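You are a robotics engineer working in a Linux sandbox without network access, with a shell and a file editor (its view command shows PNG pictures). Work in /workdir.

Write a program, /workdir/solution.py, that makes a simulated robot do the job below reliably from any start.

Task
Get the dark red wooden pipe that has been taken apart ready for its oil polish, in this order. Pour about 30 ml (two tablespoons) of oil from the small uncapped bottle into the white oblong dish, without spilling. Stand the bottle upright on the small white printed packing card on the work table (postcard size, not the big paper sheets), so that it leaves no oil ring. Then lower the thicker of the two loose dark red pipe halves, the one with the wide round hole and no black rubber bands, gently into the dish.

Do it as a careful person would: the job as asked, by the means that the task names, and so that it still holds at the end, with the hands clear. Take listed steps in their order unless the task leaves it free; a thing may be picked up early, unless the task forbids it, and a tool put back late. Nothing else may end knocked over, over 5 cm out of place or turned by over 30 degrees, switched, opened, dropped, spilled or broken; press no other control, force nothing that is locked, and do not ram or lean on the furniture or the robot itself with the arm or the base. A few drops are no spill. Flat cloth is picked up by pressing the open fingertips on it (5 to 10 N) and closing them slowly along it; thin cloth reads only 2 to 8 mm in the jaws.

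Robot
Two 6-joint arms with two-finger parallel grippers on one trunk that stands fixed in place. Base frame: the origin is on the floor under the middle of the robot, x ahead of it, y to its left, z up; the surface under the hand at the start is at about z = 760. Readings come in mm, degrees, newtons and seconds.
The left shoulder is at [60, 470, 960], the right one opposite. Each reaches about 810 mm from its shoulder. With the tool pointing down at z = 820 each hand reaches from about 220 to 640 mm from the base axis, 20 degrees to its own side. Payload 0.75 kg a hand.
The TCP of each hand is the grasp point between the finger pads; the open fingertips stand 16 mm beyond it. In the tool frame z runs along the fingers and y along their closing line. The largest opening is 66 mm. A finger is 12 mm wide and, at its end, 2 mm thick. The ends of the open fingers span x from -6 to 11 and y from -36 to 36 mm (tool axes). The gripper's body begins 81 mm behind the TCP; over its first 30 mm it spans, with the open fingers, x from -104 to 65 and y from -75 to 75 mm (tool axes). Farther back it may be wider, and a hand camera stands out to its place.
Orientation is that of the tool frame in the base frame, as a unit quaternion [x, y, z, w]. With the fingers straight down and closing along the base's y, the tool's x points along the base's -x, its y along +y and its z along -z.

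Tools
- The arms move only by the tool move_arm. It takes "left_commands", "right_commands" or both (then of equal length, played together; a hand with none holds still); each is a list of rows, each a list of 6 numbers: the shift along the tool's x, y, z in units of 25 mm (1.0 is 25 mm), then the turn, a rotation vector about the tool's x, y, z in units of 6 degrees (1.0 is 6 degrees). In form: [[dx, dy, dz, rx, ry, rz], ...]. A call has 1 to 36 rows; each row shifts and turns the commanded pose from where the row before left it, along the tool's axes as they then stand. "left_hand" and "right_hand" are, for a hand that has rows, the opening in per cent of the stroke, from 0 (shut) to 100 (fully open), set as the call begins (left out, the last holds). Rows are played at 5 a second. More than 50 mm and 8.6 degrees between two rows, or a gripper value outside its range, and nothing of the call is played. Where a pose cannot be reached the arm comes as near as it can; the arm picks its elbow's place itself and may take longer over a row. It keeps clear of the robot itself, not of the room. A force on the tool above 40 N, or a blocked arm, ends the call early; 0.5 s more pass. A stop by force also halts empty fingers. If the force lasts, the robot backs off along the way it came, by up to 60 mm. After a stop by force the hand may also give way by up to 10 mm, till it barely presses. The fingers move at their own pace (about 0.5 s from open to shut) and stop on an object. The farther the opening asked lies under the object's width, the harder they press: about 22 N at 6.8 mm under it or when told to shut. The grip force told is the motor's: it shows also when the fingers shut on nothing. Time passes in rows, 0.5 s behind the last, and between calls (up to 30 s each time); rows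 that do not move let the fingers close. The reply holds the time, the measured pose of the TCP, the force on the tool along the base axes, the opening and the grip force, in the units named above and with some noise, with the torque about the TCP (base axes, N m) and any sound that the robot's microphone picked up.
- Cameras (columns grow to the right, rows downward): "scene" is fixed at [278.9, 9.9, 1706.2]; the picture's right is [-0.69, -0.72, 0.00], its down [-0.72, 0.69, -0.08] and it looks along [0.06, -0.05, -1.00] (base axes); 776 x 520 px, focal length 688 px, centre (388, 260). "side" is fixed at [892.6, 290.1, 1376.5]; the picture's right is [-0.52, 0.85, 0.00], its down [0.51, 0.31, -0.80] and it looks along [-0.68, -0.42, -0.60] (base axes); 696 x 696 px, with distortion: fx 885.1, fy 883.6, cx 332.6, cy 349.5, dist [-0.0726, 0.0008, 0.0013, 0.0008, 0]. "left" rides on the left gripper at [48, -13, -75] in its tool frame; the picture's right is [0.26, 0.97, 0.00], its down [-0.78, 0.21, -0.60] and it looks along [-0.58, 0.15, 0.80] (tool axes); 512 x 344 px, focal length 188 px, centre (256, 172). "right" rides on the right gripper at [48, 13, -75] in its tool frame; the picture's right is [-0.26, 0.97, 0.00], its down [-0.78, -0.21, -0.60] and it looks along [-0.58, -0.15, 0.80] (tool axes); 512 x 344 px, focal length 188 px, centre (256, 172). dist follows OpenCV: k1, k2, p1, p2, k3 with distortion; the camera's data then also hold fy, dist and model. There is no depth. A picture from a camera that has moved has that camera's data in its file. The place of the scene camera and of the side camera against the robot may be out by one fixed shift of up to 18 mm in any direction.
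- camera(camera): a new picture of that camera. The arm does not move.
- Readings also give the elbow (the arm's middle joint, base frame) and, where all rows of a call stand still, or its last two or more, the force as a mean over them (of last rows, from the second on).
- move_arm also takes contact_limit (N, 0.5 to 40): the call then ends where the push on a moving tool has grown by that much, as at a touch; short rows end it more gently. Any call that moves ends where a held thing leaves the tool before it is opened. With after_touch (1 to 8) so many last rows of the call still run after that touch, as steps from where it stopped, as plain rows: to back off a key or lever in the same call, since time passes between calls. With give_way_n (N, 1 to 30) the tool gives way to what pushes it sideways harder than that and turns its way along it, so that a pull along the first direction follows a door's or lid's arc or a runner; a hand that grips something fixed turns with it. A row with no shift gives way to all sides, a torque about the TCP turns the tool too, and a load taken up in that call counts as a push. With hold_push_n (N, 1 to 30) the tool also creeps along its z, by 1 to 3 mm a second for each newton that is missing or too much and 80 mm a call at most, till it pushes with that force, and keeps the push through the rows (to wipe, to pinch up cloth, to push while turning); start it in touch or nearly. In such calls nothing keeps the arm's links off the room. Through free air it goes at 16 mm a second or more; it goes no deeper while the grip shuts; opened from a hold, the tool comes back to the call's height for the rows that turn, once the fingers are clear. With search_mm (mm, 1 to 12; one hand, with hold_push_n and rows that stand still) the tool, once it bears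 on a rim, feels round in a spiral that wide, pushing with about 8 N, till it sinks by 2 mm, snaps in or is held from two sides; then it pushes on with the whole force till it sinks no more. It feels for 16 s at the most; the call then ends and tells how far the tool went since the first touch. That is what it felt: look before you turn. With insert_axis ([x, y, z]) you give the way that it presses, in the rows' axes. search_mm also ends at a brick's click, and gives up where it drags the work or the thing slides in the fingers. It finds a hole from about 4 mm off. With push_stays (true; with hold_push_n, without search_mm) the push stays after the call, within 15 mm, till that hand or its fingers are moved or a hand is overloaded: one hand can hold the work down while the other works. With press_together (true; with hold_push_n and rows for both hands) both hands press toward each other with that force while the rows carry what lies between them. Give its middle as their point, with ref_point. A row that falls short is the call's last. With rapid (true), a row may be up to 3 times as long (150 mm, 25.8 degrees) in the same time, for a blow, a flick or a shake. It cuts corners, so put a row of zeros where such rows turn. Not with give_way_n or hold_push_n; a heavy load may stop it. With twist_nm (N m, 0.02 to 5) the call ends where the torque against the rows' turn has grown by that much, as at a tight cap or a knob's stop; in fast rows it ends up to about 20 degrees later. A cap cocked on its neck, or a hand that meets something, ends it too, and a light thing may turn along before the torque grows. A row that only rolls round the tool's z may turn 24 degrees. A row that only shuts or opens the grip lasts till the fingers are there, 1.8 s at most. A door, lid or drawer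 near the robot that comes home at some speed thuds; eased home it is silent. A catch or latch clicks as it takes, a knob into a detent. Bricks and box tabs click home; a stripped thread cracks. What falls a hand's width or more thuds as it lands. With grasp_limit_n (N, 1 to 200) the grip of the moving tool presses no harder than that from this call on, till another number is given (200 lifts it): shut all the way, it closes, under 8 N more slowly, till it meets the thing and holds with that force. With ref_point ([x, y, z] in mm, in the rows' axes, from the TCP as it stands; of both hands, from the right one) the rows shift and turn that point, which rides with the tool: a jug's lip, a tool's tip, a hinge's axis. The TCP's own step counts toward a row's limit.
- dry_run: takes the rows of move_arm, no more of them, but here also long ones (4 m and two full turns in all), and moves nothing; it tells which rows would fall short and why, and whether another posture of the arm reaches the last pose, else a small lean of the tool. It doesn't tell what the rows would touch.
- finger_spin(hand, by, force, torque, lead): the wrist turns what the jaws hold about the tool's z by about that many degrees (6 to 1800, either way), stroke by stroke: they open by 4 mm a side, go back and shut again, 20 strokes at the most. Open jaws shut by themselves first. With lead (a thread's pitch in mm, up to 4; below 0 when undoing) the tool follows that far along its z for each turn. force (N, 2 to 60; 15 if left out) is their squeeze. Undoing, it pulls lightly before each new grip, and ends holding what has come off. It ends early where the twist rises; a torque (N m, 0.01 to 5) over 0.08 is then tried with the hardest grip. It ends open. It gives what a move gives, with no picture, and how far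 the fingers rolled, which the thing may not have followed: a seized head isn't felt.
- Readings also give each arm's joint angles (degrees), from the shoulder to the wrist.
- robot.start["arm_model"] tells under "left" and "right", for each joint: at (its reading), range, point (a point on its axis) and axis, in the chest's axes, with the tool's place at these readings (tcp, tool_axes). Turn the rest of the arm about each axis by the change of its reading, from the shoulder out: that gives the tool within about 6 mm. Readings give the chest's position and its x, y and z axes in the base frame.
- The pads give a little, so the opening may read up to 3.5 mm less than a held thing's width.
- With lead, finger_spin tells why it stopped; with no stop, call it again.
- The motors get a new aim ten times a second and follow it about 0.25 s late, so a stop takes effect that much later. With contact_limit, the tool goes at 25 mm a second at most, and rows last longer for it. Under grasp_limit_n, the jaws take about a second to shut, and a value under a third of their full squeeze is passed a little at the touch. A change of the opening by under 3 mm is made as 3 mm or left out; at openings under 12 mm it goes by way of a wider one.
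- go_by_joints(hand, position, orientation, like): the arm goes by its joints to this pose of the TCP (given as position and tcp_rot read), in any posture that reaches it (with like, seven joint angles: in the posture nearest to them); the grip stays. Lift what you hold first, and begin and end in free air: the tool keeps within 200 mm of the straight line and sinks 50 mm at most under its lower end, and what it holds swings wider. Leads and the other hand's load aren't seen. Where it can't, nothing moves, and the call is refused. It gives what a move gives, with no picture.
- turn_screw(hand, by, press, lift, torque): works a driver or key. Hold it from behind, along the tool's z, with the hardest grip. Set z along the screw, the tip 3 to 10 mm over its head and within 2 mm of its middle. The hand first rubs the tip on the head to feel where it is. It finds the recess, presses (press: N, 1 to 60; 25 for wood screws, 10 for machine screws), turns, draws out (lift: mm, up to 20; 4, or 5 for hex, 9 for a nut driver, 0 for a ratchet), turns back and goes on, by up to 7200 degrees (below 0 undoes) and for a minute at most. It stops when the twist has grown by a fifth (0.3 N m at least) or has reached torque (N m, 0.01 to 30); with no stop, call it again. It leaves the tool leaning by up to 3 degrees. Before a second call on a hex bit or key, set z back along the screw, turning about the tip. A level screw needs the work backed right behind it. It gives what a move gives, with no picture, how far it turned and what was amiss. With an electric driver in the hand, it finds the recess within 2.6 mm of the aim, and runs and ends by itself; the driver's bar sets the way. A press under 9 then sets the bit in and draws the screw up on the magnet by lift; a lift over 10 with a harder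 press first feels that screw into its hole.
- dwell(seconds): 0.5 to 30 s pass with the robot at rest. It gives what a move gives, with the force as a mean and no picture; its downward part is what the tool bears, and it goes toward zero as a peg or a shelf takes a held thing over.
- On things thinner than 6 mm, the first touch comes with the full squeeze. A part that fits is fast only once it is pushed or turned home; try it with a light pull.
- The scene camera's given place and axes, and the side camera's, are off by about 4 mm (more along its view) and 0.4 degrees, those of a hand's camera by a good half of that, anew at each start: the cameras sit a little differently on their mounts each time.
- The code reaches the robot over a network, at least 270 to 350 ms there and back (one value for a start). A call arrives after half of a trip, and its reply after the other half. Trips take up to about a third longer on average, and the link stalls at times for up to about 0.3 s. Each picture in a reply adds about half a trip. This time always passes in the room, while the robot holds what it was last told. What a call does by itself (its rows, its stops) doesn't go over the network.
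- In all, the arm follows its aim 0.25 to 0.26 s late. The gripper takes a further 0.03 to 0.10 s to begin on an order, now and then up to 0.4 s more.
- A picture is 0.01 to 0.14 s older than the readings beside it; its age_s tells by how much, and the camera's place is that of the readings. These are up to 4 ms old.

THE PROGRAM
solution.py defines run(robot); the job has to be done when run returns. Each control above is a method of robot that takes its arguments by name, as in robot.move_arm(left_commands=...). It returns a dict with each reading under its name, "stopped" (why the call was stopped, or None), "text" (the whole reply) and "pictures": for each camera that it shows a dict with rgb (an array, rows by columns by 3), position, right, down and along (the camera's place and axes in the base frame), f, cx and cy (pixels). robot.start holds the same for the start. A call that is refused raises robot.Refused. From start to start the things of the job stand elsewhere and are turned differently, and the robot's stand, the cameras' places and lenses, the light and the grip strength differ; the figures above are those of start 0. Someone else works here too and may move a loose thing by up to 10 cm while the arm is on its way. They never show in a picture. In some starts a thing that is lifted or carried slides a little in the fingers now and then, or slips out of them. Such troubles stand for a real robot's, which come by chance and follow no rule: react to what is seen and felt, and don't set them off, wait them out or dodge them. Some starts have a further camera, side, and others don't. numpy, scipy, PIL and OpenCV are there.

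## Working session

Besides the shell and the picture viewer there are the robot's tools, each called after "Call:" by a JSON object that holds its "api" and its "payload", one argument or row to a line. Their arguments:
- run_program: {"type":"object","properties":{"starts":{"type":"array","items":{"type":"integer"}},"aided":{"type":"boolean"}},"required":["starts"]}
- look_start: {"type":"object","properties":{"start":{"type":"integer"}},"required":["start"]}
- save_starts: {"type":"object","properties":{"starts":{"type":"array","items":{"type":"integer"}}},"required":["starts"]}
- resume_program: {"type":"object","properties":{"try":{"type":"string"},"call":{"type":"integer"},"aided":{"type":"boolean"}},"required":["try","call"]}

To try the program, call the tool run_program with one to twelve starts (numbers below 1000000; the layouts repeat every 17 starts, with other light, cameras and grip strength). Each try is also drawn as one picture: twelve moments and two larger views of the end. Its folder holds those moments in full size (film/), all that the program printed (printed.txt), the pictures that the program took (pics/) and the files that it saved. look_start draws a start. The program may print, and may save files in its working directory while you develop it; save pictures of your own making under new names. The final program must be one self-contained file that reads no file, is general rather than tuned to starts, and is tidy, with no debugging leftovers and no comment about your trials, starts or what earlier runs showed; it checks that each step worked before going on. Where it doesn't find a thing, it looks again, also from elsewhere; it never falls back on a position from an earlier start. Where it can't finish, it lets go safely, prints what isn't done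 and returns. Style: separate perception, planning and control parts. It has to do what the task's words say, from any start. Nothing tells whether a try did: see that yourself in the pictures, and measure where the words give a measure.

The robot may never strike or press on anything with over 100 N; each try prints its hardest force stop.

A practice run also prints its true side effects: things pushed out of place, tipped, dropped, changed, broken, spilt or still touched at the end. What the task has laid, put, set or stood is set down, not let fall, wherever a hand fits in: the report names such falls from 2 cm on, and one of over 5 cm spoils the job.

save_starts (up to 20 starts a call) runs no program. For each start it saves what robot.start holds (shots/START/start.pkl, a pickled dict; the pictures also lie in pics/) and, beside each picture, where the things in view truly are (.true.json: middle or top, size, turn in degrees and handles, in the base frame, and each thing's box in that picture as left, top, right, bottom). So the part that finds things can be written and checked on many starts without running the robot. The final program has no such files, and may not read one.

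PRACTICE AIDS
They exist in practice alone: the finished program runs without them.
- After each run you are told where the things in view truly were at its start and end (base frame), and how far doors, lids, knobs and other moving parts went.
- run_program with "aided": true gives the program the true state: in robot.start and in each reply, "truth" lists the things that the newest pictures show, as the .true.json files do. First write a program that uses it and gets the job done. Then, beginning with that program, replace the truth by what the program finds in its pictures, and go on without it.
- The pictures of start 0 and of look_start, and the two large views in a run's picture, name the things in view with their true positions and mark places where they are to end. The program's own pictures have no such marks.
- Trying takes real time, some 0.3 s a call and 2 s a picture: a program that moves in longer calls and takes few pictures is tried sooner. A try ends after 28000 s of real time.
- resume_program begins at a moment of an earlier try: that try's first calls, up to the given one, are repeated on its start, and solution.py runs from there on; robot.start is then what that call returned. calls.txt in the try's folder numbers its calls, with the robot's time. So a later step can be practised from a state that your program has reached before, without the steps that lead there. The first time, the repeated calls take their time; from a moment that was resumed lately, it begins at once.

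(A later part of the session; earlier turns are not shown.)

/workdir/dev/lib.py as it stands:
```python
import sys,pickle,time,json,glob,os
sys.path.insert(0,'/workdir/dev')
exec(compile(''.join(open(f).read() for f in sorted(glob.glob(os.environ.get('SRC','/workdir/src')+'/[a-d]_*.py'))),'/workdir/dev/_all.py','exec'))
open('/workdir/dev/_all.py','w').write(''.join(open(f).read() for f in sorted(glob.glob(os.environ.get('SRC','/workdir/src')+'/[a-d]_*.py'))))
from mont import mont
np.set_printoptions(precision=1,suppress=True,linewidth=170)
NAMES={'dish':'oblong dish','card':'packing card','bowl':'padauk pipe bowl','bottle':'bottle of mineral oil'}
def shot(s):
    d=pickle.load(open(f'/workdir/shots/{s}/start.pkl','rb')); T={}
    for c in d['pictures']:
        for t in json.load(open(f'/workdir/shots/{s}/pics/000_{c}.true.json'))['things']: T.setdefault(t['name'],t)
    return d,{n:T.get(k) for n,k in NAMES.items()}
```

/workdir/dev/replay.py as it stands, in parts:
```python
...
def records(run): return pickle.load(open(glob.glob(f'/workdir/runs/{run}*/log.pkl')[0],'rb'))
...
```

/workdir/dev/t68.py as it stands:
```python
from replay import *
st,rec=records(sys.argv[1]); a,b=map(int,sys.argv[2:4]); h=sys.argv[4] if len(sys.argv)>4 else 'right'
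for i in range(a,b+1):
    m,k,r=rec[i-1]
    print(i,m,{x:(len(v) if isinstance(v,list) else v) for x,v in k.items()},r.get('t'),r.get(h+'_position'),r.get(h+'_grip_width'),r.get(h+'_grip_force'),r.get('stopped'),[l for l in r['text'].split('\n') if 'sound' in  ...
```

Call:
{"api": "run_program", "payload": {
  "starts": [389,390,391,392,393,394,395,396,397,398,399,400]
}}

```text
start 389: the program ran to its end; ended at 261 s after 150 calls; force stops 0; side effects: none; picture: runs/034_start389/film.png
truly, at the start (base frame, mm): bottle of mineral oil middle [328.0, -99.0, 821.0], turned 62.0 degrees; oblong dish middle [426.0, 106.0, 768.0], turned -87.0 degrees; packing card middle [439.0, -102.0, 761.0], turned 100.0 degrees; padauk pipe bowl middle [302.0, 130.0, 777.0], turned 68.0 degrees; pat of beeswax middle [417.0, 24.0, 768.0], turned -125.0 degrees; padauk pipe stem middle [449.0, 73.0, 775.0], turned 86.0 degrees; lid middle [490.0, -250.0, 767.0], turned -90.0 degrees; blue polishing cloth middle [477.0, 131.0, 772.0], its own corners [[447.0, 150.0, 767.0], [458.0, 103.0, 770.0], [503.0, 113.0, 764.0], [497.0, 160.0, 767.0]], 94% lying open; paper towel middle [665.0, 35.0, 760.0], its own corners [[525.0, 285.0, 761.0], [525.0, -215.0, 762.0], [805.0, -215.0, 763.0], [805.0, 285.0, 760.0]], 100% lying open; rubber ring middle [709.0, -14.0, 762.0]
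truly, at the end (base frame, mm): bottle of mineral oil middle [441.0, -100.0, 823.0], turned 40.0 degrees; oblong dish middle [426.0, 106.0, 768.0], turned -87.0 degrees; packing card middle [439.0, -102.0, 761.0], turned 100.0 degrees; padauk pipe bowl middle [419.0, 169.0, 782.0], turned 3.0 degrees; lid middle [490.0, -250.0, 767.0], turned -90.0 degrees; blue polishing cloth middle [477.0, 131.0, 771.0], its own corners [[447.0, 150.0, 766.0], [459.0, 103.0, 766.0], [502.0, 113.0, 763.0], [495.0, 161.0, 767.0]], 91% lying open; bloodwood pipe stem middle [629.0, 237.0, 794.0], turned -27.0 degrees; bloodwood pipe bowl middle [629.0, 237.0, 778.0], turned -27.0 degrees; padauk pipe stem middle [449.0, 73.0, 775.0], turned 86.0 degrees; bar of buffing compound middle [670.0, -390.0, 771.0], turned -76.0 degrees
The dish holds about 30 ml of oil.
The job is done.

start 390: the program ran to its end; ended at 335 s after 177 calls; force stops 0; side effects: none; picture: runs/034_start390/film.png
truly, at the start (base frame, mm): bottle of mineral oil middle [338.0, -104.0, 821.0], turned 23.0 degrees; oblong dish middle [435.0, 110.0, 768.0], turned -90.0 degrees; packing card middle [457.0, -107.0, 761.0], turned -57.0 degrees; padauk pipe bowl middle [302.0, 181.0, 777.0], turned -102.0 degrees; blue polishing cloth middle [487.0, 132.0, 772.0], its own corners [[458.0, 153.0, 767.0], [467.0, 105.0, 770.0], [513.0, 113.0, 764.0], [508.0, 161.0, 767.0]], 94% lying open; padauk pipe stem middle [457.0, 75.0, 775.0], turned 84.0 degrees; pat of beeswax middle [422.0, 28.0, 768.0], turned -127.0 degrees; bloodwood pipe stem middle [629.0, 237.0, 794.0], turned -27.0 degrees; bloodwood pipe bowl middle [629.0, 237.0, 778.0], turned -27.0 degrees; walnut pipe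 stem middle [691.0, 213.0, 795.0], turned -35.0 degrees; lid middle [490.0, -250.0, 767.0], turned -90.0 degrees; walnut pipe bowl middle [691.0, 213.0, 779.0], turned -35.0 degrees; paper towel middle [665.0, 35.0, 760.0], its own corners [[525.0, 285.0, 761.0], [525.0, -215.0, 762.0], [805.0, -215.0, 763.0], [805.0, 285.0, 760.0]], 100% lying open; order list middle [706.0, 268.0, 761.0], its own corners [[560.0, 367.0, 760.0], [574.0, 152.0, 761.0], [852.0, 169.0, 760.0], [838.0, 385.0, 760.0]], 100% lying open; maple pipe stem middle [736.0, 194.0, 794.0], turned -28.0 degrees; rubber ring middle [736.0, 177.0, 785.0]
truly, at the end (base frame, mm): bottle of mineral oil middle [452.0, -110.0, 823.0], turned -1.0 degrees; oblong dish middle [435.0, 110.0, 768.0], turned -90.0 degrees; packing card middle [457.0, -107.0, 761.0], turned -57.0 degrees; padauk pipe bowl middle [427.0, 176.0, 782.0], turned 165.0 degrees; lid middle [490.0, -250.0, 767.0], turned -90.0 degrees; blue polishing cloth middle [487.0, 133.0, 771.0], its own corners [[458.0, 154.0, 766.0], [468.0, 105.0, 766.0], [511.0, 113.0, 764.0], [506.0, 161.0, 767.0]], 92% lying open; bloodwood pipe stem middle [629.0, 237.0, 794.0], turned -27.0 degrees; bloodwood pipe bowl middle [629.0, 237.0, 778.0], turned -27.0 degrees; bar of buffing compound middle [670.0, -390.0, 771.0], turned -76.0 degrees; padauk pipe stem middle [457.0, 74.0, 775.0], turned 84.0 degrees
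Trying again, as the bottle slid in the fingers.
The dish holds about 29 ml of oil.
The job is done.

start 391: the program ran to its end; ended at 246 s after 142 calls; force stops 0; side effects: none; picture: runs/034_start391/film.png
truly, at the start (base frame, mm): bottle of mineral oil middle [369.0, -146.0, 821.0], turned -111.0 degrees; oblong dish middle [494.0, 74.0, 768.0], turned 97.0 degrees; packing card middle [477.0, -131.0, 761.0], turned -72.0 degrees; padauk pipe bowl middle [360.0, 40.0, 777.0], turned -90.0 degrees; padauk pipe stem middle [468.0, 106.0, 775.0], turned -90.0 degrees; blue polishing cloth middle [445.0, 46.0, 772.0], its own corners [[476.0, 28.0, 767.0], [462.0, 75.0, 770.0], [417.0, 62.0, 764.0], [427.0, 15.0, 767.0]], 95% lying open; pat of beeswax middle [497.0, 157.0, 768.0], turned 59.0 degrees; lid middle [540.0, -300.0, 767.0], turned -90.0 degrees; bloodwood pipe stem middle [679.0, 187.0, 794.0], turned -27.0 degrees; bloodwood pipe bowl middle [679.0, 187.0, 778.0], turned -27.0 degrees; rubber ring middle [693.0, 196.0, 785.0]
truly, at the end (base frame, mm): bottle of mineral oil middle [481.0, -132.0, 823.0], turned -123.0 degrees; oblong dish middle [494.0, 74.0, 768.0], turned 97.0 degrees; packing card middle [477.0, -131.0, 761.0], turned -72.0 degrees; padauk pipe bowl middle [508.0, 8.0, 782.0], turned -38.0 degrees; lid middle [540.0, -300.0, 767.0], turned -90.0 degrees; pat of beeswax middle [497.0, 157.0, 768.0], turned 59.0 degrees; padauk pipe stem middle [468.0, 106.0, 775.0], turned -90.0 degrees
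The dish holds about 29 ml of oil.
The job is done.

start 392: the program ran to its end; ended at 263 s after 144 calls; force stops 0; side effects: none; picture: runs/034_start392/film.png
truly, at the start (base frame, mm): bottle of mineral oil middle [348.0, -78.0, 821.0], turned -72.0 degrees; oblong dish middle [402.0, 112.0, 768.0], turned -90.0 degrees; packing card middle [455.0, -76.0, 761.0], turned 2.0 degrees; padauk pipe bowl middle [310.0, 90.0, 777.0], turned -90.0 degrees; pat of beeswax middle [389.0, 30.0, 768.0], turned -128.0 degrees; blue polishing cloth middle [454.0, 134.0, 772.0], its own corners [[425.0, 155.0, 767.0], [434.0, 107.0, 770.0], [480.0, 115.0, 764.0], [475.0, 163.0, 767.0]], 93% lying open; padauk pipe stem middle [424.0, 77.0, 775.0], turned 83.0 degrees; lid middle [490.0, -250.0, 767.0], turned -90.0 degrees; bloodwood pipe stem middle [629.0, 237.0, 794.0], turned -27.0 degrees; bloodwood pipe bowl middle [629.0, 237.0, 778.0], turned -27.0 degrees; walnut pipe stem middle [691.0, 213.0, 795.0], turned -35.0 degrees; walnut pipe bowl middle [691.0, 213.0, 779.0], turned -35.0 degrees; paper towel middle [665.0, 35.0, 760.0], its own corners [[525.0, 285.0, 761.0], [525.0, -215.0, 762.0], [805.0, -215.0, 763.0], [805.0, 285.0, 760.0]], 100% lying open; order list middle [706.0, 268.0, 761.0], its own corners [[560.0, 367.0, 760.0], [574.0, 152.0, 761.0], [852.0, 170.0, 760.0], [838.0, 385.0, 760.0]], 100% lying open; maple pipe stem middle [736.0, 195.0, 794.0], turned -28.0 degrees; lid middle [685.0, -275.0, 780.0], turned -78.0 degrees
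truly, at the end (base frame, mm): bottle of mineral oil middle [454.0, -76.0, 823.0], turned -81.0 degrees; oblong dish middle [402.0, 112.0, 768.0], turned -90.0 degrees; packing card middle [455.0, -76.0, 761.0], turned 3.0 degrees; padauk pipe bowl middle [398.0, 176.0, 782.0], turned 120.0 degrees; lid middle [490.0, -250.0, 767.0], turned -90.0 degrees; blue polishing cloth middle [454.0, 134.0, 771.0], its own corners [[425.0, 155.0, 766.0], [435.0, 107.0, 766.0], [478.0, 115.0, 763.0], [474.0, 163.0, 767.0]], 90% lying open; bloodwood pipe stem middle [629.0, 237.0, 794.0], turned -27.0 degrees; padauk pipe stem middle [424.0, 77.0, 775.0], turned 83.0 degrees; bloodwood pipe bowl middle [629.0, 237.0, 778.0], turned -27.0 degrees; bar of buffing compound middle [670.0, -390.0, 771.0], turned -76.0 degrees
The dish holds about 30 ml of oil.
The job is done.

start 393: the program ran to its end; ended at 256 s after 144 calls; force stops 0; side effects: none; picture: runs/034_start393/film.png
truly, at the start (base frame, mm): bottle of mineral oil middle [396.0, -61.0, 821.0], turned 159.0 degrees; oblong dish middle [435.0, 110.0, 768.0], turned -90.0 degrees; packing card middle [479.0, -111.0, 761.0], turned -84.0 degrees; padauk pipe bowl middle [303.0, 154.0, 777.0], turned 161.0 degrees; blue polishing cloth middle [487.0, 132.0, 772.0], its own corners [[458.0, 153.0, 767.0], [467.0, 105.0, 770.0], [513.0, 113.0, 764.0], [508.0, 161.0, 767.0]], 94% lying open; padauk pipe stem middle [457.0, 76.0, 775.0], turned 84.0 degrees; pat of beeswax middle [422.0, 28.0, 768.0], turned -127.0 degrees; lid middle [490.0, -250.0, 767.0], turned -90.0 degrees; bloodwood pipe stem middle [629.0, 237.0, 794.0], turned -27.0 degrees; rubber ring middle [630.0, 220.0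, 785.0]; bloodwood pipe bowl middle [629.0, 237.0, 778.0], turned -27.0 degrees; walnut pipe stem middle [691.0, 213.0, 795.0], turned -35.0 degrees; rubber ring middle [690.0, 197.0, 785.0]; walnut pipe bowl middle [691.0, 213.0, 779.0], turned -35.0 degrees; order list middle [706.0, 268.0, 761.0], its own corners [[560.0, 367.0, 760.0], [574.0, 152.0, 761.0], [852.0, 170.0, 760.0], [838.0, 385.0, 760.0]], 100% lying open
truly, at the end (base frame, mm): bottle of mineral oil middle [477.0, -116.0, 823.0], turned 147.0 degrees; oblong dish middle [435.0, 110.0, 768.0], turned -90.0 degrees; packing card middle [479.0, -111.0, 761.0], turned -84.0 degrees; padauk pipe bowl middle [430.0, 176.0, 782.0], turned 136.0 degrees; lid middle [490.0, -250.0, 767.0], turned -90.0 degrees; blue polishing cloth middle [487.0, 133.0, 771.0], its own corners [[458.0, 153.0, 766.0], [468.0, 105.0, 766.0], [511.0, 113.0, 764.0], [507.0, 161.0, 767.0]], 91% lying open; bloodwood pipe stem middle [629.0, 237.0, 794.0], turned -27.0 degrees; bloodwood pipe bowl middle [629.0, 237.0, 778.0], turned -27.0 degrees; rubber ring middle [630.0, 220.0, 785.0]; padauk pipe stem middle [457.0, 76.0, 775.0], turned 84.0 degrees; bar of buffing compound middle [670.0, -390.0, 771.0], turned -76.0 degrees
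The dish holds about 30 ml of oil.
The job is done.

start 394: the program ran to its end; ended at 116 s after 59 calls; force stops 0; side effects: oil bottle tipped; spilled 25 ml or g; oil bottle was dropped, not set down; something was spilt; picture: runs/034_start394/film.png
truly, at the start (base frame, mm): bottle of mineral oil middle [395.0, -150.0, 821.0], turned -90.0 degrees; oblong dish middle [485.0, 60.0, 768.0], turned -90.0 degrees; packing card middle [515.0, -160.0, 761.0], turned -90.0 degrees; padauk pipe bowl middle [360.0, 40.0, 777.0], turned -90.0 degrees; padauk pipe stem middle [507.0, 25.0, 775.0], turned 84.0 degrees; pat of beeswax middle [472.0, -22.0, 768.0], turned -127.0 degrees; blue polishing cloth middle [537.0, 82.0, 772.0], its own corners [[508.0, 103.0, 767.0], [517.0, 55.0, 770.0], [563.0, 63.0, 764.0], [558.0, 111.0, 767.0]], 94% lying open; lid middle [540.0, -300.0, 767.0], turned -90.0 degrees; bloodwood pipe stem middle [679.0, 187.0, 794.0], turned -27.0 degrees; rubber ring middle [680.0, 170.0, 785.0]; bloodwood pipe bowl middle [679.0, 187.0, 778.0], turned -27.0 degrees; lid middle [735.0, -325.0, 780.0], turned -78.0 degrees; paper towel middle [715.0, -15.0, 760.0], its own corners [[575.0, 235.0, 761.0], [575.0, -265.0, 762.0], [855.0, -265.0, 763.0], [855.0, 235.0, 760.0]], 100% lying open; tin of paste wax middle [735.0, -325.0, 770.0], turned -78.0 degrees; walnut pipe stem middle [741.0, 163.0, 795.0], turned -35.0 degrees; rubber ring middle [740.0, 147.0, 785.0]
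truly, at the end (base frame, mm): bottle of mineral oil middle [361.0, -198.0, 783.0], turned -39.0 degrees; oblong dish middle [485.0, 60.0, 768.0], turned -90.0 degrees; packing card middle [515.0, -160.0, 761.0], turned -90.0 degrees; padauk pipe bowl middle [360.0, 40.0, 777.0], turned -90.0 degrees; lid middle [540.0, -300.0, 767.0], turned -90.0 degrees
Trying again, as the bottle slipped out of the fingers.
Stopped, as the bottle is nowhere to be seen standing on the table. Not done: pour the oil; stand the bottle on the card; lower the pipe bowl into the dish.

start 395: the program ran to its end; ended at 254 s after 143 calls; force stops 0; side effects: none; picture: runs/034_start395/film.png
truly, at the start (base frame, mm): bottle of mineral oil middle [295.0, -150.0, 821.0], turned -90.0 degrees; oblong dish middle [385.0, 60.0, 768.0], turned -90.0 degrees; packing card middle [415.0, -160.0, 761.0], turned -90.0 degrees; padauk pipe bowl middle [260.0, 40.0, 777.0], turned -90.0 degrees; blue polishing cloth middle [437.0, 82.0, 772.0], its own corners [[408.0, 103.0, 767.0], [417.0, 55.0, 770.0], [463.0, 63.0, 764.0], [458.0, 111.0, 767.0]], 94% lying open; padauk pipe stem middle [407.0, 26.0, 775.0], turned 84.0 degrees; pat of beeswax middle [372.0, -22.0, 768.0], turned -127.0 degrees; bloodwood pipe stem middle [579.0, 187.0, 794.0], turned -27.0 degrees; bloodwood pipe bowl middle [579.0, 187.0, 778.0], turned -27.0 degrees; walnut pipe stem middle [641.0, 163.0, 795.0], turned -35.0 degrees; walnut pipe bowl middle [641.0, 163.0, 779.0], turned -35.0 degrees; paper towel middle [615.0, -15.0, 760.0], its own corners [[475.0, 235.0, 761.0], [475.0, -265.0, 762.0], [755.0, -265.0, 763.0], [755.0, 235.0, 760.0]], 100% lying open; lid middle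 [440.0, -300.0, 767.0], turned -90.0 degrees; maple pipe stem middle [686.0, 145.0, 794.0], turned -28.0 degrees; order list middle [656.0, 218.0, 761.0], its own corners [[510.0, 317.0, 760.0], [524.0, 102.0, 761.0], [802.0, 120.0, 760.0], [788.0, 335.0, 760.0]], 100% lying open; maple pipe bowl middle [686.0, 145.0, 778.0], turned -28.0 degrees
truly, at the end (base frame, mm): bottle of mineral oil middle [416.0, -160.0, 823.0], turned -138.0 degrees; oblong dish middle [385.0, 60.0, 768.0], turned -90.0 degrees; packing card middle [415.0, -160.0, 761.0], turned -90.0 degrees; padauk pipe bowl middle [381.0, 123.0, 782.0], turned 150.0 degrees; lid middle [440.0, -300.0, 767.0], turned -90.0 degrees; bar of buffing compound middle [620.0, -440.0, 771.0], turned -76.0 degrees; bloodwood pipe stem middle [579.0, 187.0, 794.0], turned -27.0 degrees; lid middle [635.0, -325.0, 780.0], turned -78.0 degrees; bloodwood pipe bowl middle [579.0, 187.0, 778.0], turned -27.0 degrees; tin of paste wax middle [635.0, -325.0, 770.0], turned -78.0 degrees; left eye shield of the buffer middle [752.0, -450.0, 954.0], turned to -0.0 degrees (shut 0.0, open 95.0); oak pipe stem middle [665.0, 425.0, 776.0], turned 7.0 degrees; blue polishing cloth middle [437.0, 82.0, 771.0], its own corners [[408.0, 103.0, 766.0], [418.0, 55.0, 766.0], [461.0, 63.0, 763.0], [457.0, 111.0, 767.0]], 91% lying open; oak pipe bowl middle [677.0, 475.0, 782.0], turned 3.0 degrees; yellow rag middle [601.0, -586.0, 762.0], its own corners [[531.0, -532.0, 762.0], [546.0, -654.0, 761.0], [667.0, -635.0, 765.0], [649.0, -517.0, 763.0]], 95% lying open
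truly, parts that move: left eye shield of the buffer turns from 0 (shut) to 95 (open) degrees: -0 at the start, -0 to -0 on the way, -0 at the end
The dish holds about 31 ml of oil.
The job is done.

start 396: the program ran to its end; ended at 264 s after 146 calls; force stops 0; side effects: none; picture: runs/034_start396/film.png
truly, at the start (base frame, mm): bottle of mineral oil middle [345.0, -150.0, 821.0], turned -90.0 degrees; oblong dish middle [435.0, 60.0, 768.0], turned -90.0 degrees; packing card middle [465.0, -160.0, 761.0], turned -90.0 degrees; padauk pipe bowl middle [310.0, 40.0, 777.0], turned -90.0 degrees; pat of beeswax middle [422.0, -22.0, 768.0], turned -127.0 degrees; padauk pipe stem middle [457.0, 25.0, 775.0], turned 84.0 degrees; lid middle [490.0, -300.0, 767.0], turned -90.0 degrees; blue polishing cloth middle [487.0, 82.0, 772.0], its own corners [[458.0, 103.0, 767.0], [467.0, 55.0, 770.0], [513.0, 63.0, 764.0], [508.0, 111.0, 767.0]], 94% lying open
truly, at the end (base frame, mm): bottle of mineral oil middle [467.0, -160.0, 823.0], turned -109.0 degrees; oblong dish middle [435.0, 60.0, 768.0], turned -90.0 degrees; packing card middle [465.0, -160.0, 761.0], turned -90.0 degrees; padauk pipe bowl middle [432.0, 127.0, 782.0], turned 150.0 degrees; lid middle [490.0, -300.0, 767.0], turned -90.0 degrees; bloodwood pipe stem middle [629.0, 187.0, 794.0], turned -27.0 degrees; bar of buffing compound middle [670.0, -440.0, 771.0], turned -76.0 degrees; blue polishing cloth middle [487.0, 82.0, 771.0], its own corners [[458.0, 103.0, 766.0], [468.0, 55.0, 766.0], [511.0, 63.0, 764.0], [507.0, 111.0, 767.0]], 91% lying open; lid middle [685.0, -325.0, 780.0], turned -78.0 degrees
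The dish holds about 31 ml of oil.
The job is done.

start 397: the program ran to its end; ended at 259 s after 149 calls; force stops 0; side effects: none; picture: runs/034_start397/film.png
truly, at the start (base frame, mm): bottle of mineral oil middle [295.0, -150.0, 821.0], turned -90.0 degrees; oblong dish middle [385.0, 60.0, 768.0], turned -90.0 degrees; packing card middle [415.0, -160.0, 761.0], turned -90.0 degrees; padauk pipe bowl middle [260.0, 40.0, 777.0], turned -90.0 degrees; blue polishing cloth middle [437.0, 82.0, 772.0], its own corners [[408.0, 103.0, 767.0], [417.0, 55.0, 770.0], [463.0, 63.0, 764.0], [458.0, 111.0, 767.0]], 94% lying open; padauk pipe stem middle [407.0, 26.0, 775.0], turned 84.0 degrees; pat of beeswax middle [372.0, -22.0, 768.0], turned -127.0 degrees; bloodwood pipe stem middle [579.0, 187.0, 794.0], turned -27.0 degrees; bloodwood pipe bowl middle [579.0, 187.0, 778.0], turned -27.0 degrees; walnut pipe stem middle [641.0, 163.0, 795.0], turned -35.0 degrees; lid middle [440.0, -300.0, 767.0], turned -90.0 degrees; walnut pipe bowl middle [641.0, 163.0, 779.0], turned -35.0 degrees; paper towel middle [615.0, -15.0, 760.0], its own corners [[475.0, 235.0, 761.0], [475.0, -265.0, 762.0], [755.0, -265.0, 763.0], [755.0, 235.0, 760.0]], 100% lying open; maple pipe stem middle [686.0, 145.0, 794.0], turned -28.0 degrees; order list middle [656.0, 218.0, 761.0], its own corners [[510.0, 317.0, 760.0], [524.0, 102.0, 761.0], [802.0, 120.0, 760.0], [788.0, 335.0, 760.0]], 100% lying open; maple pipe bowl middle [686.0, 145.0, 778.0], turned -28.0 degrees
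truly, at the end (base frame, mm): bottle of mineral oil middle [418.0, -161.0, 823.0], turned -139.0 degrees; oblong dish middle [385.0, 60.0, 768.0], turned -90.0 degrees; packing card middle [415.0, -160.0, 761.0], turned -90.0 degrees; padauk pipe bowl middle [383.0, 126.0, 782.0], turned 149.0 degrees; lid middle [440.0, -300.0, 767.0], turned -90.0 degrees; bar of buffing compound middle [620.0, -440.0, 771.0], turned -76.0 degrees; lid middle [635.0, -325.0, 780.0], turned -78.0 degrees; tin of paste wax middle [635.0, -325.0, 770.0], turned -78.0 degrees; blue polishing cloth middle [437.0, 82.0, 771.0], its own corners [[408.0, 103.0, 766.0], [418.0, 55.0, 766.0], [461.0, 63.0, 763.0], [457.0, 111.0, 767.0]], 91% lying open; left eye shield of the buffer middle [752.0, -450.0, 954.0], turned to -0.0 degrees (shut 0.0, open 95.0); oak pipe bowl middle [677.0, 475.0, 782.0], turned 3.0 degrees; yellow rag middle [601.0, -586.0, 762.0], its own corners [[531.0, -532.0, 762.0], [546.0, -654.0, 761.0], [667.0, -635.0, 765.0], [649.0, -517.0, 763.0]], 95% lying open
truly, parts that move: left eye shield of the buffer turns from 0 (shut) to 95 (open) degrees: -0 at the start, -0 to -0 on the way, -0 at the end
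The dish holds about 30 ml of oil.
The job is done.

start 398: the program ran to its end; ended at 245 s after 146 calls; force stops 0; side effects: none; picture: runs/034_start398/film.png
truly, at the start (base frame, mm): bottle of mineral oil middle [384.0, -52.0, 821.0], turned 130.0 degrees; oblong dish middle [485.0, 60.0, 768.0], turned -90.0 degrees; packing card middle [482.0, -154.0, 761.0], turned -17.0 degrees; padauk pipe bowl middle [358.0, 128.0, 777.0], turned 108.0 degrees; blue polishing cloth middle [537.0, 82.0, 772.0], its own corners [[508.0, 103.0, 767.0], [517.0, 55.0, 770.0], [563.0, 63.0, 764.0], [558.0, 111.0, 767.0]], 94% lying open; padauk pipe stem middle [507.0, 26.0, 775.0], turned 84.0 degrees; pat of beeswax middle [472.0, -22.0, 768.0], turned -127.0 degrees; bloodwood pipe stem middle [679.0, 187.0, 794.0], turned -27.0 degrees; rubber ring middle [680.0, 170.0, 785.0]; bloodwood pipe bowl middle [679.0, 187.0, 778.0], turned -27.0 degrees
truly, at the end (base frame, mm): bottle of mineral oil middle [480.0, -156.0, 823.0], turned 114.0 degrees; oblong dish middle [485.0, 60.0, 768.0], turned -90.0 degrees; packing card middle [482.0, -154.0, 761.0], turned -17.0 degrees; padauk pipe bowl middle [474.0, 127.0, 782.0], turned 166.0 degrees; lid middle [540.0, -300.0, 767.0], turned -90.0 degrees
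The dish holds about 30 ml of oil.
The job is done.

start 399: the program ran to its end; ended at 260 s after 140 calls; force stops 0; side effects: none; picture: runs/034_start399/film.png
truly, at the start (base frame, mm): bottle of mineral oil middle [295.0, -100.0, 821.0], turned -90.0 degrees; oblong dish middle [385.0, 110.0, 768.0], turned -90.0 degrees; packing card middle [415.0, -110.0, 761.0], turned -90.0 degrees; padauk pipe bowl middle [260.0, 90.0, 777.0], turned -90.0 degrees; padauk pipe stem middle [407.0, 76.0, 775.0], turned 84.0 degrees; blue polishing cloth middle [437.0, 132.0, 772.0], its own corners [[408.0, 153.0, 767.0], [417.0, 105.0, 770.0], [463.0, 113.0, 764.0], [458.0, 161.0, 767.0]], 94% lying open; pat of beeswax middle [372.0, 28.0, 768.0], turned -127.0 degrees; lid middle [440.0, -250.0, 767.0], turned -90.0 degrees; bloodwood pipe stem middle [579.0, 237.0, 794.0], turned -27.0 degrees; rubber ring middle [580.0, 220.0, 785.0]; bloodwood pipe bowl middle [579.0, 237.0, 778.0], turned -27.0 degrees; walnut pipe stem middle [641.0, 213.0, 795.0], turned -35.0 degrees; rubber ring middle [640.0, 197.0, 785.0]; walnut pipe bowl middle [641.0, 213.0, 779.0], turned -35.0 degrees; paper towel middle [615.0, 35.0, 760.0], its own corners [[475.0, 285.0, 761.0], [475.0, -215.0, 762.0], [755.0, -215.0, 763.0], [755.0, 285.0, 760.0]], 100% lying open
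truly, at the end (base frame, mm): bottle of mineral oil middle [417.0, -110.0, 823.0], turned -126.0 degrees; oblong dish middle [385.0, 110.0, 768.0], turned -90.0 degrees; packing card middle [415.0, -110.0, 761.0], turned -90.0 degrees; padauk pipe bowl middle [381.0, 180.0, 782.0], turned 150.0 degrees; lid middle [440.0, -250.0, 767.0], turned -90.0 degrees; bloodwood pipe stem middle [579.0, 237.0, 794.0], turned -27.0 degrees; blue polishing cloth middle [437.0, 132.0, 771.0], its own corners [[408.0, 153.0, 766.0], [418.0, 105.0, 766.0], [461.0, 113.0, 764.0], [457.0, 161.0, 767.0]], 91% lying open; bar of buffing compound middle [620.0, -390.0, 771.0], turned -76.0 degrees; bloodwood pipe bowl middle [579.0, 237.0, 778.0], turned -27.0 degrees; rubber ring middle [580.0, 220.0, 785.0]; yellow rag middle [601.0, -536.0, 762.0], its own corners [[531.0, -482.0, 762.0], [546.0, -604.0, 761.0], [667.0, -585.0, 765.0], [649.0, -467.0, 763.0]], 95% lying open; lid middle [635.0, -275.0, 780.0], turned -78.0 degrees; left eye shield of the buffer middle [752.0, -400.0, 954.0], turned to -0.0 degrees (shut 0.0, open 95.0); tin of paste wax middle [635.0, -275.0, 770.0], turned -78.0 degrees; padauk pipe stem middle [407.0, 76.0, 775.0], turned 84.0 degrees; walnut pipe stem middle [641.0, 213.0, 795.0], turned -35.0 degrees
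truly, parts that move: left eye shield of the buffer turns from 0 (shut) to 95 (open) degrees: -0 at the start, -0 to -0 on the way, -0 at the end
The dish holds about 30 ml of oil.
The job is done.

start 400: the program ran to its end; ended at 258 s after 145 calls; force stops 0; side effects: none; picture: runs/034_start400/film.png
truly, at the start (base frame, mm): bottle of mineral oil middle [390.0, -193.0, 821.0], turned -19.0 degrees; oblong dish middle [418.0, 43.0, 768.0], turned 102.0 degrees; packing card middle [465.0, -160.0, 761.0], turned -90.0 degrees; padauk pipe bowl middle [310.0, 40.0, 777.0], turned -90.0 degrees; padauk pipe stem middle [389.0, 72.0, 775.0], turned -84.0 degrees; pat of beeswax middle [413.0, 125.0, 768.0], turned 65.0 degrees; blue polishing cloth middle [372.0, 10.0, 772.0], its own corners [[405.0, -4.0, 767.0], [386.0, 41.0, 770.0], [343.0, 24.0, 764.0], [357.0, -23.0, 767.0]], 94% lying open; lid middle [490.0, -300.0, 767.0], turned -90.0 degrees; bloodwood pipe stem middle [629.0, 187.0, 794.0], turned -27.0 degrees; rubber ring middle [630.0, 170.0, 785.0]; bloodwood pipe bowl middle [629.0, 187.0, 778.0], turned -27.0 degrees
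truly, at the end (base frame, mm): bottle of mineral oil middle [462.0, -161.0, 823.0], turned -15.0 degrees; oblong dish middle [418.0, 43.0, 768.0], turned 102.0 degrees; packing card middle [465.0, -160.0, 761.0], turned -90.0 degrees; padauk pipe bowl middle [437.0, 18.0, 782.0], turned 12.0 degrees; lid middle [490.0, -300.0, 767.0], turned -90.0 degrees; pat of beeswax middle [413.0, 125.0, 768.0], turned 65.0 degrees; bar of buffing compound middle [670.0, -440.0, 771.0], turned -76.0 degrees; padauk pipe stem middle [389.0, 72.0, 775.0], turned -84.0 degrees; bloodwood pipe stem middle [629.0, 187.0, 794.0], turned -27.0 degrees; lid middle [685.0, -325.0, 780.0], turned -78.0 degrees
The dish holds about 31 ml of oil.
The job is done.
```

```bash
cd /workdir/dev; python3 t68.py 034_start394 28 38; grep -v "^oil\|^roll\|^amounts\|^watch" ../runs/034_start394/dbg.txt | cut -c1-170 | sed -n '20,40p'; ls ../runs/034_start394/film; python3 - <<'EOF'
from replay import *
st,rec=records('034_start394')
for i in range(29,35):
    if rec[i][0]=='move_arm': print(i+1,rec[i][2]['text'][:700],'\n')
EOF
```

```text
28 camera {'camera': 'right'} None None None None None [] ['right']
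29 move_arm {'right_commands': 2} 58.7 [378.7, -131.0, 816.1] 66.0 0.0 None [] []
30 move_arm {'right_commands': 5, 'right_hand': 48.484848484848484} 60.7 [379.0, -130.6, 816.0] 43.8 23.2 None [] []
31 camera {'camera': 'right'} None None None None None [] ['right']
32 move_arm {'right_commands': 8} 64.7 [380.4, -130.3, 866.0] 32.0 0.0 stopped in row 8 (right hand): the held thing left the tool; the commanded pose is now the measured one [] []
33 move_arm {'right_commands': 5, 'right_hand': 71.21212121212122} 66.7 [380.1, -130.6, 865.5] 47.1 0.1 None [] []
34 move_arm {'right_commands': 13} 70.2 [320.6, -193.6, 933.9] 47.1 0.1 None [] []
35 move_arm {'right_commands': 19} 75.1 [347.0, -403.3, 1053.6] 47.1 0.1 None [] []
36 camera {'camera': 'scene'} None None None None None [] ['scene']
37 camera {'camera': 'scene'} None None None None None [] ['scene']
38 move_arm {'left_commands': 10} 79.7 [347.1, -403.4, 1054.9] 47.1 0.0 None [] []
follow: 1 r t=47.1 p=[ 330.4 -207.6  121.7] lack=[-1.8  1.4 -1.4] 0.6d q=[ 44.   4. 152.   1. -36.  -0.] F=[2.0, 1.2, 9.0] w=66.0
observe: #21 scene bottle+[ 388.7 -147.5] bowl+[354.4  43.1] dish+[480.7  63.3] card+[ 510.2 -157.8] z=759.8
observe: #22 right bottle+[ 389.3 -147.7] bowl+[354.6  42.8] dish. card+[ 510.8 -157.8] off=[-1.1 -0.2  0.   3.8  1.8 -1.7] z=759.7
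follow: 3 r t=51.6 p=[ 361.5 -175.5   86.7] lack=[-1.4 -0.5 -1.5] 0.2d q=[ 45.  17. 143.   1. -40.  -1.] F=[-5.0, -7.9, 9.0] w=66.0
observe: #24 scene bottle+[ 389.4 -147.8] bowl+[354.7  42.7] dish+[480.9  63.2] card+[ 510.9 -157.9] z=759.7
observe: #25 right bottle+[ 389.6 -147.2] bowl+[355.   43.4] dish. card. off=[-1.3 -0.  -0.2  3.4  1.9 -1.5] z=759.9
follow: 2 r t=55.5 p=[ 384.8 -151.8   59.9] lack=[-0.9 -0.7 -1.1] 0.1d q=[ 45.  26. 135.   1. -41.  -1.] F=[-4.4, -5.8, 8.2] w=66.0
observe: #27 scene bottle+[ 389.7 -147.3] bowl+[355.1  43.3] dish+[481.3  63.6] card+[ 511.2 -157.3] z=759.9
observe: #28 right bottle+[ 389.9 -147.1] bowl+[355.4  43.5] dish. card. off=[-1.3  0.  -0.3  3.2  2.  -1.3] z=760.0
nudge: r t=58.7 p=[ 390.9 -144.5   51.7] lack=[ 0.8 -0.8 -1.2] 0.3d q=[ 45.  28. 133.   1. -41.  -1.] F=[-6.9, -6.6, 6.3] w=66.0
grip: right 32.0 w=43.8 g=23.2
follow: #31 bottle True slide=[ 0.1  1.4 -0. ] [ 0.  -0.4 -0.2]
observe: #31 right bowl+[355.7  43.5] dish. card. off=[-1.2  0.1 -0.4  3.4  1.9 -1.3] z=760.0
grip: right 47.0 w=47.1 g=0.1
follow: 5 r t=70.2 p=[ 328.7 -203.3  170.1] lack=[0.3 0.  1.4] 0.5d q=[ 45.  -7. 149.  -1. -22.   0.] F=[8.3, 10.1, -9.0] w=47.1
follow: 1 r t=75.1 p=[ 340.3 -398.9  294.9] lack=[-0.3 -0.6  5.2] 1.2d q=[ 14. -13. 105.   1.  88.  -1.] F=[1.8, 1.3, -7.8] w=47.1
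observe: #36 scene bowl+[355.8  43.5] dish+[482.   63.9] card+[ 511.9 -157. ] z=760.0
discover: bottle scene False
follow: 1 l t=79.7 p=[352.1 122.3 280.9] lack=[ 0.5 -0.6  2. ] 0.6d q=[50. 12. 78.  0. 80.  0.] F=[-9.7, 13.3, -6.1] w=66.0
discover: bottle left False
follow: 1 l t=82.7 p=[297.8 185.6 239.3] lack=[ 1.4 -0.4  1.8] 0.8d q=[ 50. -13. 120.   0.  46.   0.] F=[8.1, -11.5, 2.7] w=66.0
00_0s.png
01_7s.png
02_9s.png
03_23s.png
04_39s.png
05_47s.png
06_52s.png
07_67s.png
08_75s.png
09_88s.png
10_102s.png
11_116s.png
30 t: 60.7
left_position: [341.5, 397.8, 1058.4]
left_tcp_rot: [0.107, 0.994, -0.02, 0.014]
left_contact_force: [3.4, -1.5, -0.3]
left_mean force: [3.48, -0.86, -0.32]
left_moment: [-0.03, -0.04, -0.01]
left_grip_width: 66.0
left_grip_force: 0.1
left_joint angles: [13.0, -14.2, 0.0, 105.6, 2.1, 86.8, 0.5]
left_elbow: [45.0, 474.0, 1265.0]
right_position: [379.0, -130.6, 816.0]
right_tcp_rot: [-0.349, 0.784, 0.209, 0.468]
right_contact_force: [-2.6, -4.2, 9.1]
right_mean force: [-3.74, -4.79, 8.61]
right_moment: [-0.36, 0.23, 0.04]
right_grip_width: 43.8
right_grip_force: 23.2
right_joint angles: [46.0, 28.4, 0.0, 133.2, -2.7, -43.2, 1.0]
right_elbow: [196.0, -330.0, 1195.8]
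right joints allow a 

32 t: 64.7
left_position: [342.0, 397.6, 1058.6]
left_tcp_rot: [0.108, 0.994, -0.02, 0.015]
left_contact_force: [7.9, -1.1, 6.3]
left_moment: [0.02, 0.36, -0.03]
left_grip_width: 66.0
left_grip_force: 0.1
left_joint angles: [13.0, -14.2, 0.0, 105.6, 2.1, 86.6, 0.5]
left_elbow: [45.0, 474.0, 1265.0]
right_position: [380.4, -130.3, 866.0]
right_tcp_rot: [-0.353, 0.782, 0.204, 0.47]
right_contact_force: [-0.5, -1.8, 0.1]
right_moment: [0.16, -0.13, 0.04]
right_grip_width: 32.0
right_grip_force: 0.0
right_joint angles: [46.0, 18.4, 0.0, 133.8, -2.6, -33.9, 0.5]
right_elbow: [165.1, -361.2, 1226.0]
right joints allow a turn about the tool's z of: [170.0, -170.0]
chest position: [-0.2, -0.0, 960.0]
c 

33 t: 66.7
left_position: [341.6, 397.6, 1058.6]
left_tcp_rot: [0.107, 0.994, -0.02, 0.015]
left_contact_force: [-2.4, 0.0, -1.9]
left_mean force: [-3.18, -0.3, -2.64]
left_moment: [0.02, -0.36, 0.04]
left_grip_width: 66.0
left_grip_force: 0.1
left_joint angles: [13.0, -14.2, 0.0, 105.6, 2.1, 86.7, 0.5]
left_elbow: [45.0, 474.0, 1265.0]
right_position: [380.1, -130.6, 865.5]
right_tcp_rot: [-0.353, 0.784, 0.204, 0.469]
right_contact_force: [-0.2, -1.3, -3.9]
right_mean force: [-0.81, -1.0, -2.22]
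right_moment: [0.27, -0.2, -0.09]
right_grip_width: 47.1
right_grip_force: 0.1
right_joint angles: [46.0, 18.3, 0.0, 133.8, -2.7, -33.6, 0.6]
right_elbow: [165.1, -361.2, 1226.0]
right joints allow a t 

34 t: 70.2
left_position: [341.7, 397.6, 1058.7]
left_tcp_rot: [0.107, 0.994, -0.021, 0.014]
left_contact_force: [-2.0, 0.4, -1.6]
left_moment: [0.05, -0.27, 0.03]
left_grip_width: 66.0
left_grip_force: 0.1
left_joint angles: [12.9, -14.2, 0.0, 105.6, 2.1, 86.8, 0.5]
left_elbow: [45.0, 474.0, 1265.0]
right_position: [320.6, -193.6, 933.9]
right_tcp_rot: [-0.354, 0.782, 0.204, 0.47]
right_contact_force: [8.3, 10.1, -9.0]
right_moment: [0.29, -0.22, -0.04]
right_grip_width: 47.1
right_grip_force: 0.1
right_joint angles: [45.8, -7.5, 0.0, 149.6, -4.4, -23.9, 2.1]
right_elbow: [74.1, -456.0, 1264.9]
right joints allow a turn about the tool's z of: [170.0, -170.0]
chest position: [-0.2, -0.0, 960.0] 

35 t: 75.1
left_position: [341.7, 397.7, 1058.8]
left_tcp_rot: [0.106, 0.994, -0.021, 0.014]
left_contact_force: [-1.7, -0.3, -0.9]
left_moment: [0.02, -0.2, 0.0]
left_grip_width: 66.0
left_grip_force: 0.1
left_joint angles: [12.9, -14.2, 0.0, 105.5, 2.2, 86.8, 0.5]
left_elbow: [45.0, 473.0, 1264.8]
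right_position: [347.0, -403.3, 1053.6]
right_tcp_rot: [-0.123, 0.992, -0.018, 0.016]
right_contact_force: [1.8, 1.3, -7.8]
right_moment: [0.14, -0.31, 0.02]
right_grip_width: 47.1
right_grip_force: 0.1
right_joint angles: [14.7, -13.3, 0.0, 105.7, -2.3, 86.0, 0.7]
right_elbow: [49.3, -472.9, 1265.9]
right joints allow a turn about the tool's z of: [170.0, -170.0]
chest position: [-0.2, -0.0, 960.0] 
```

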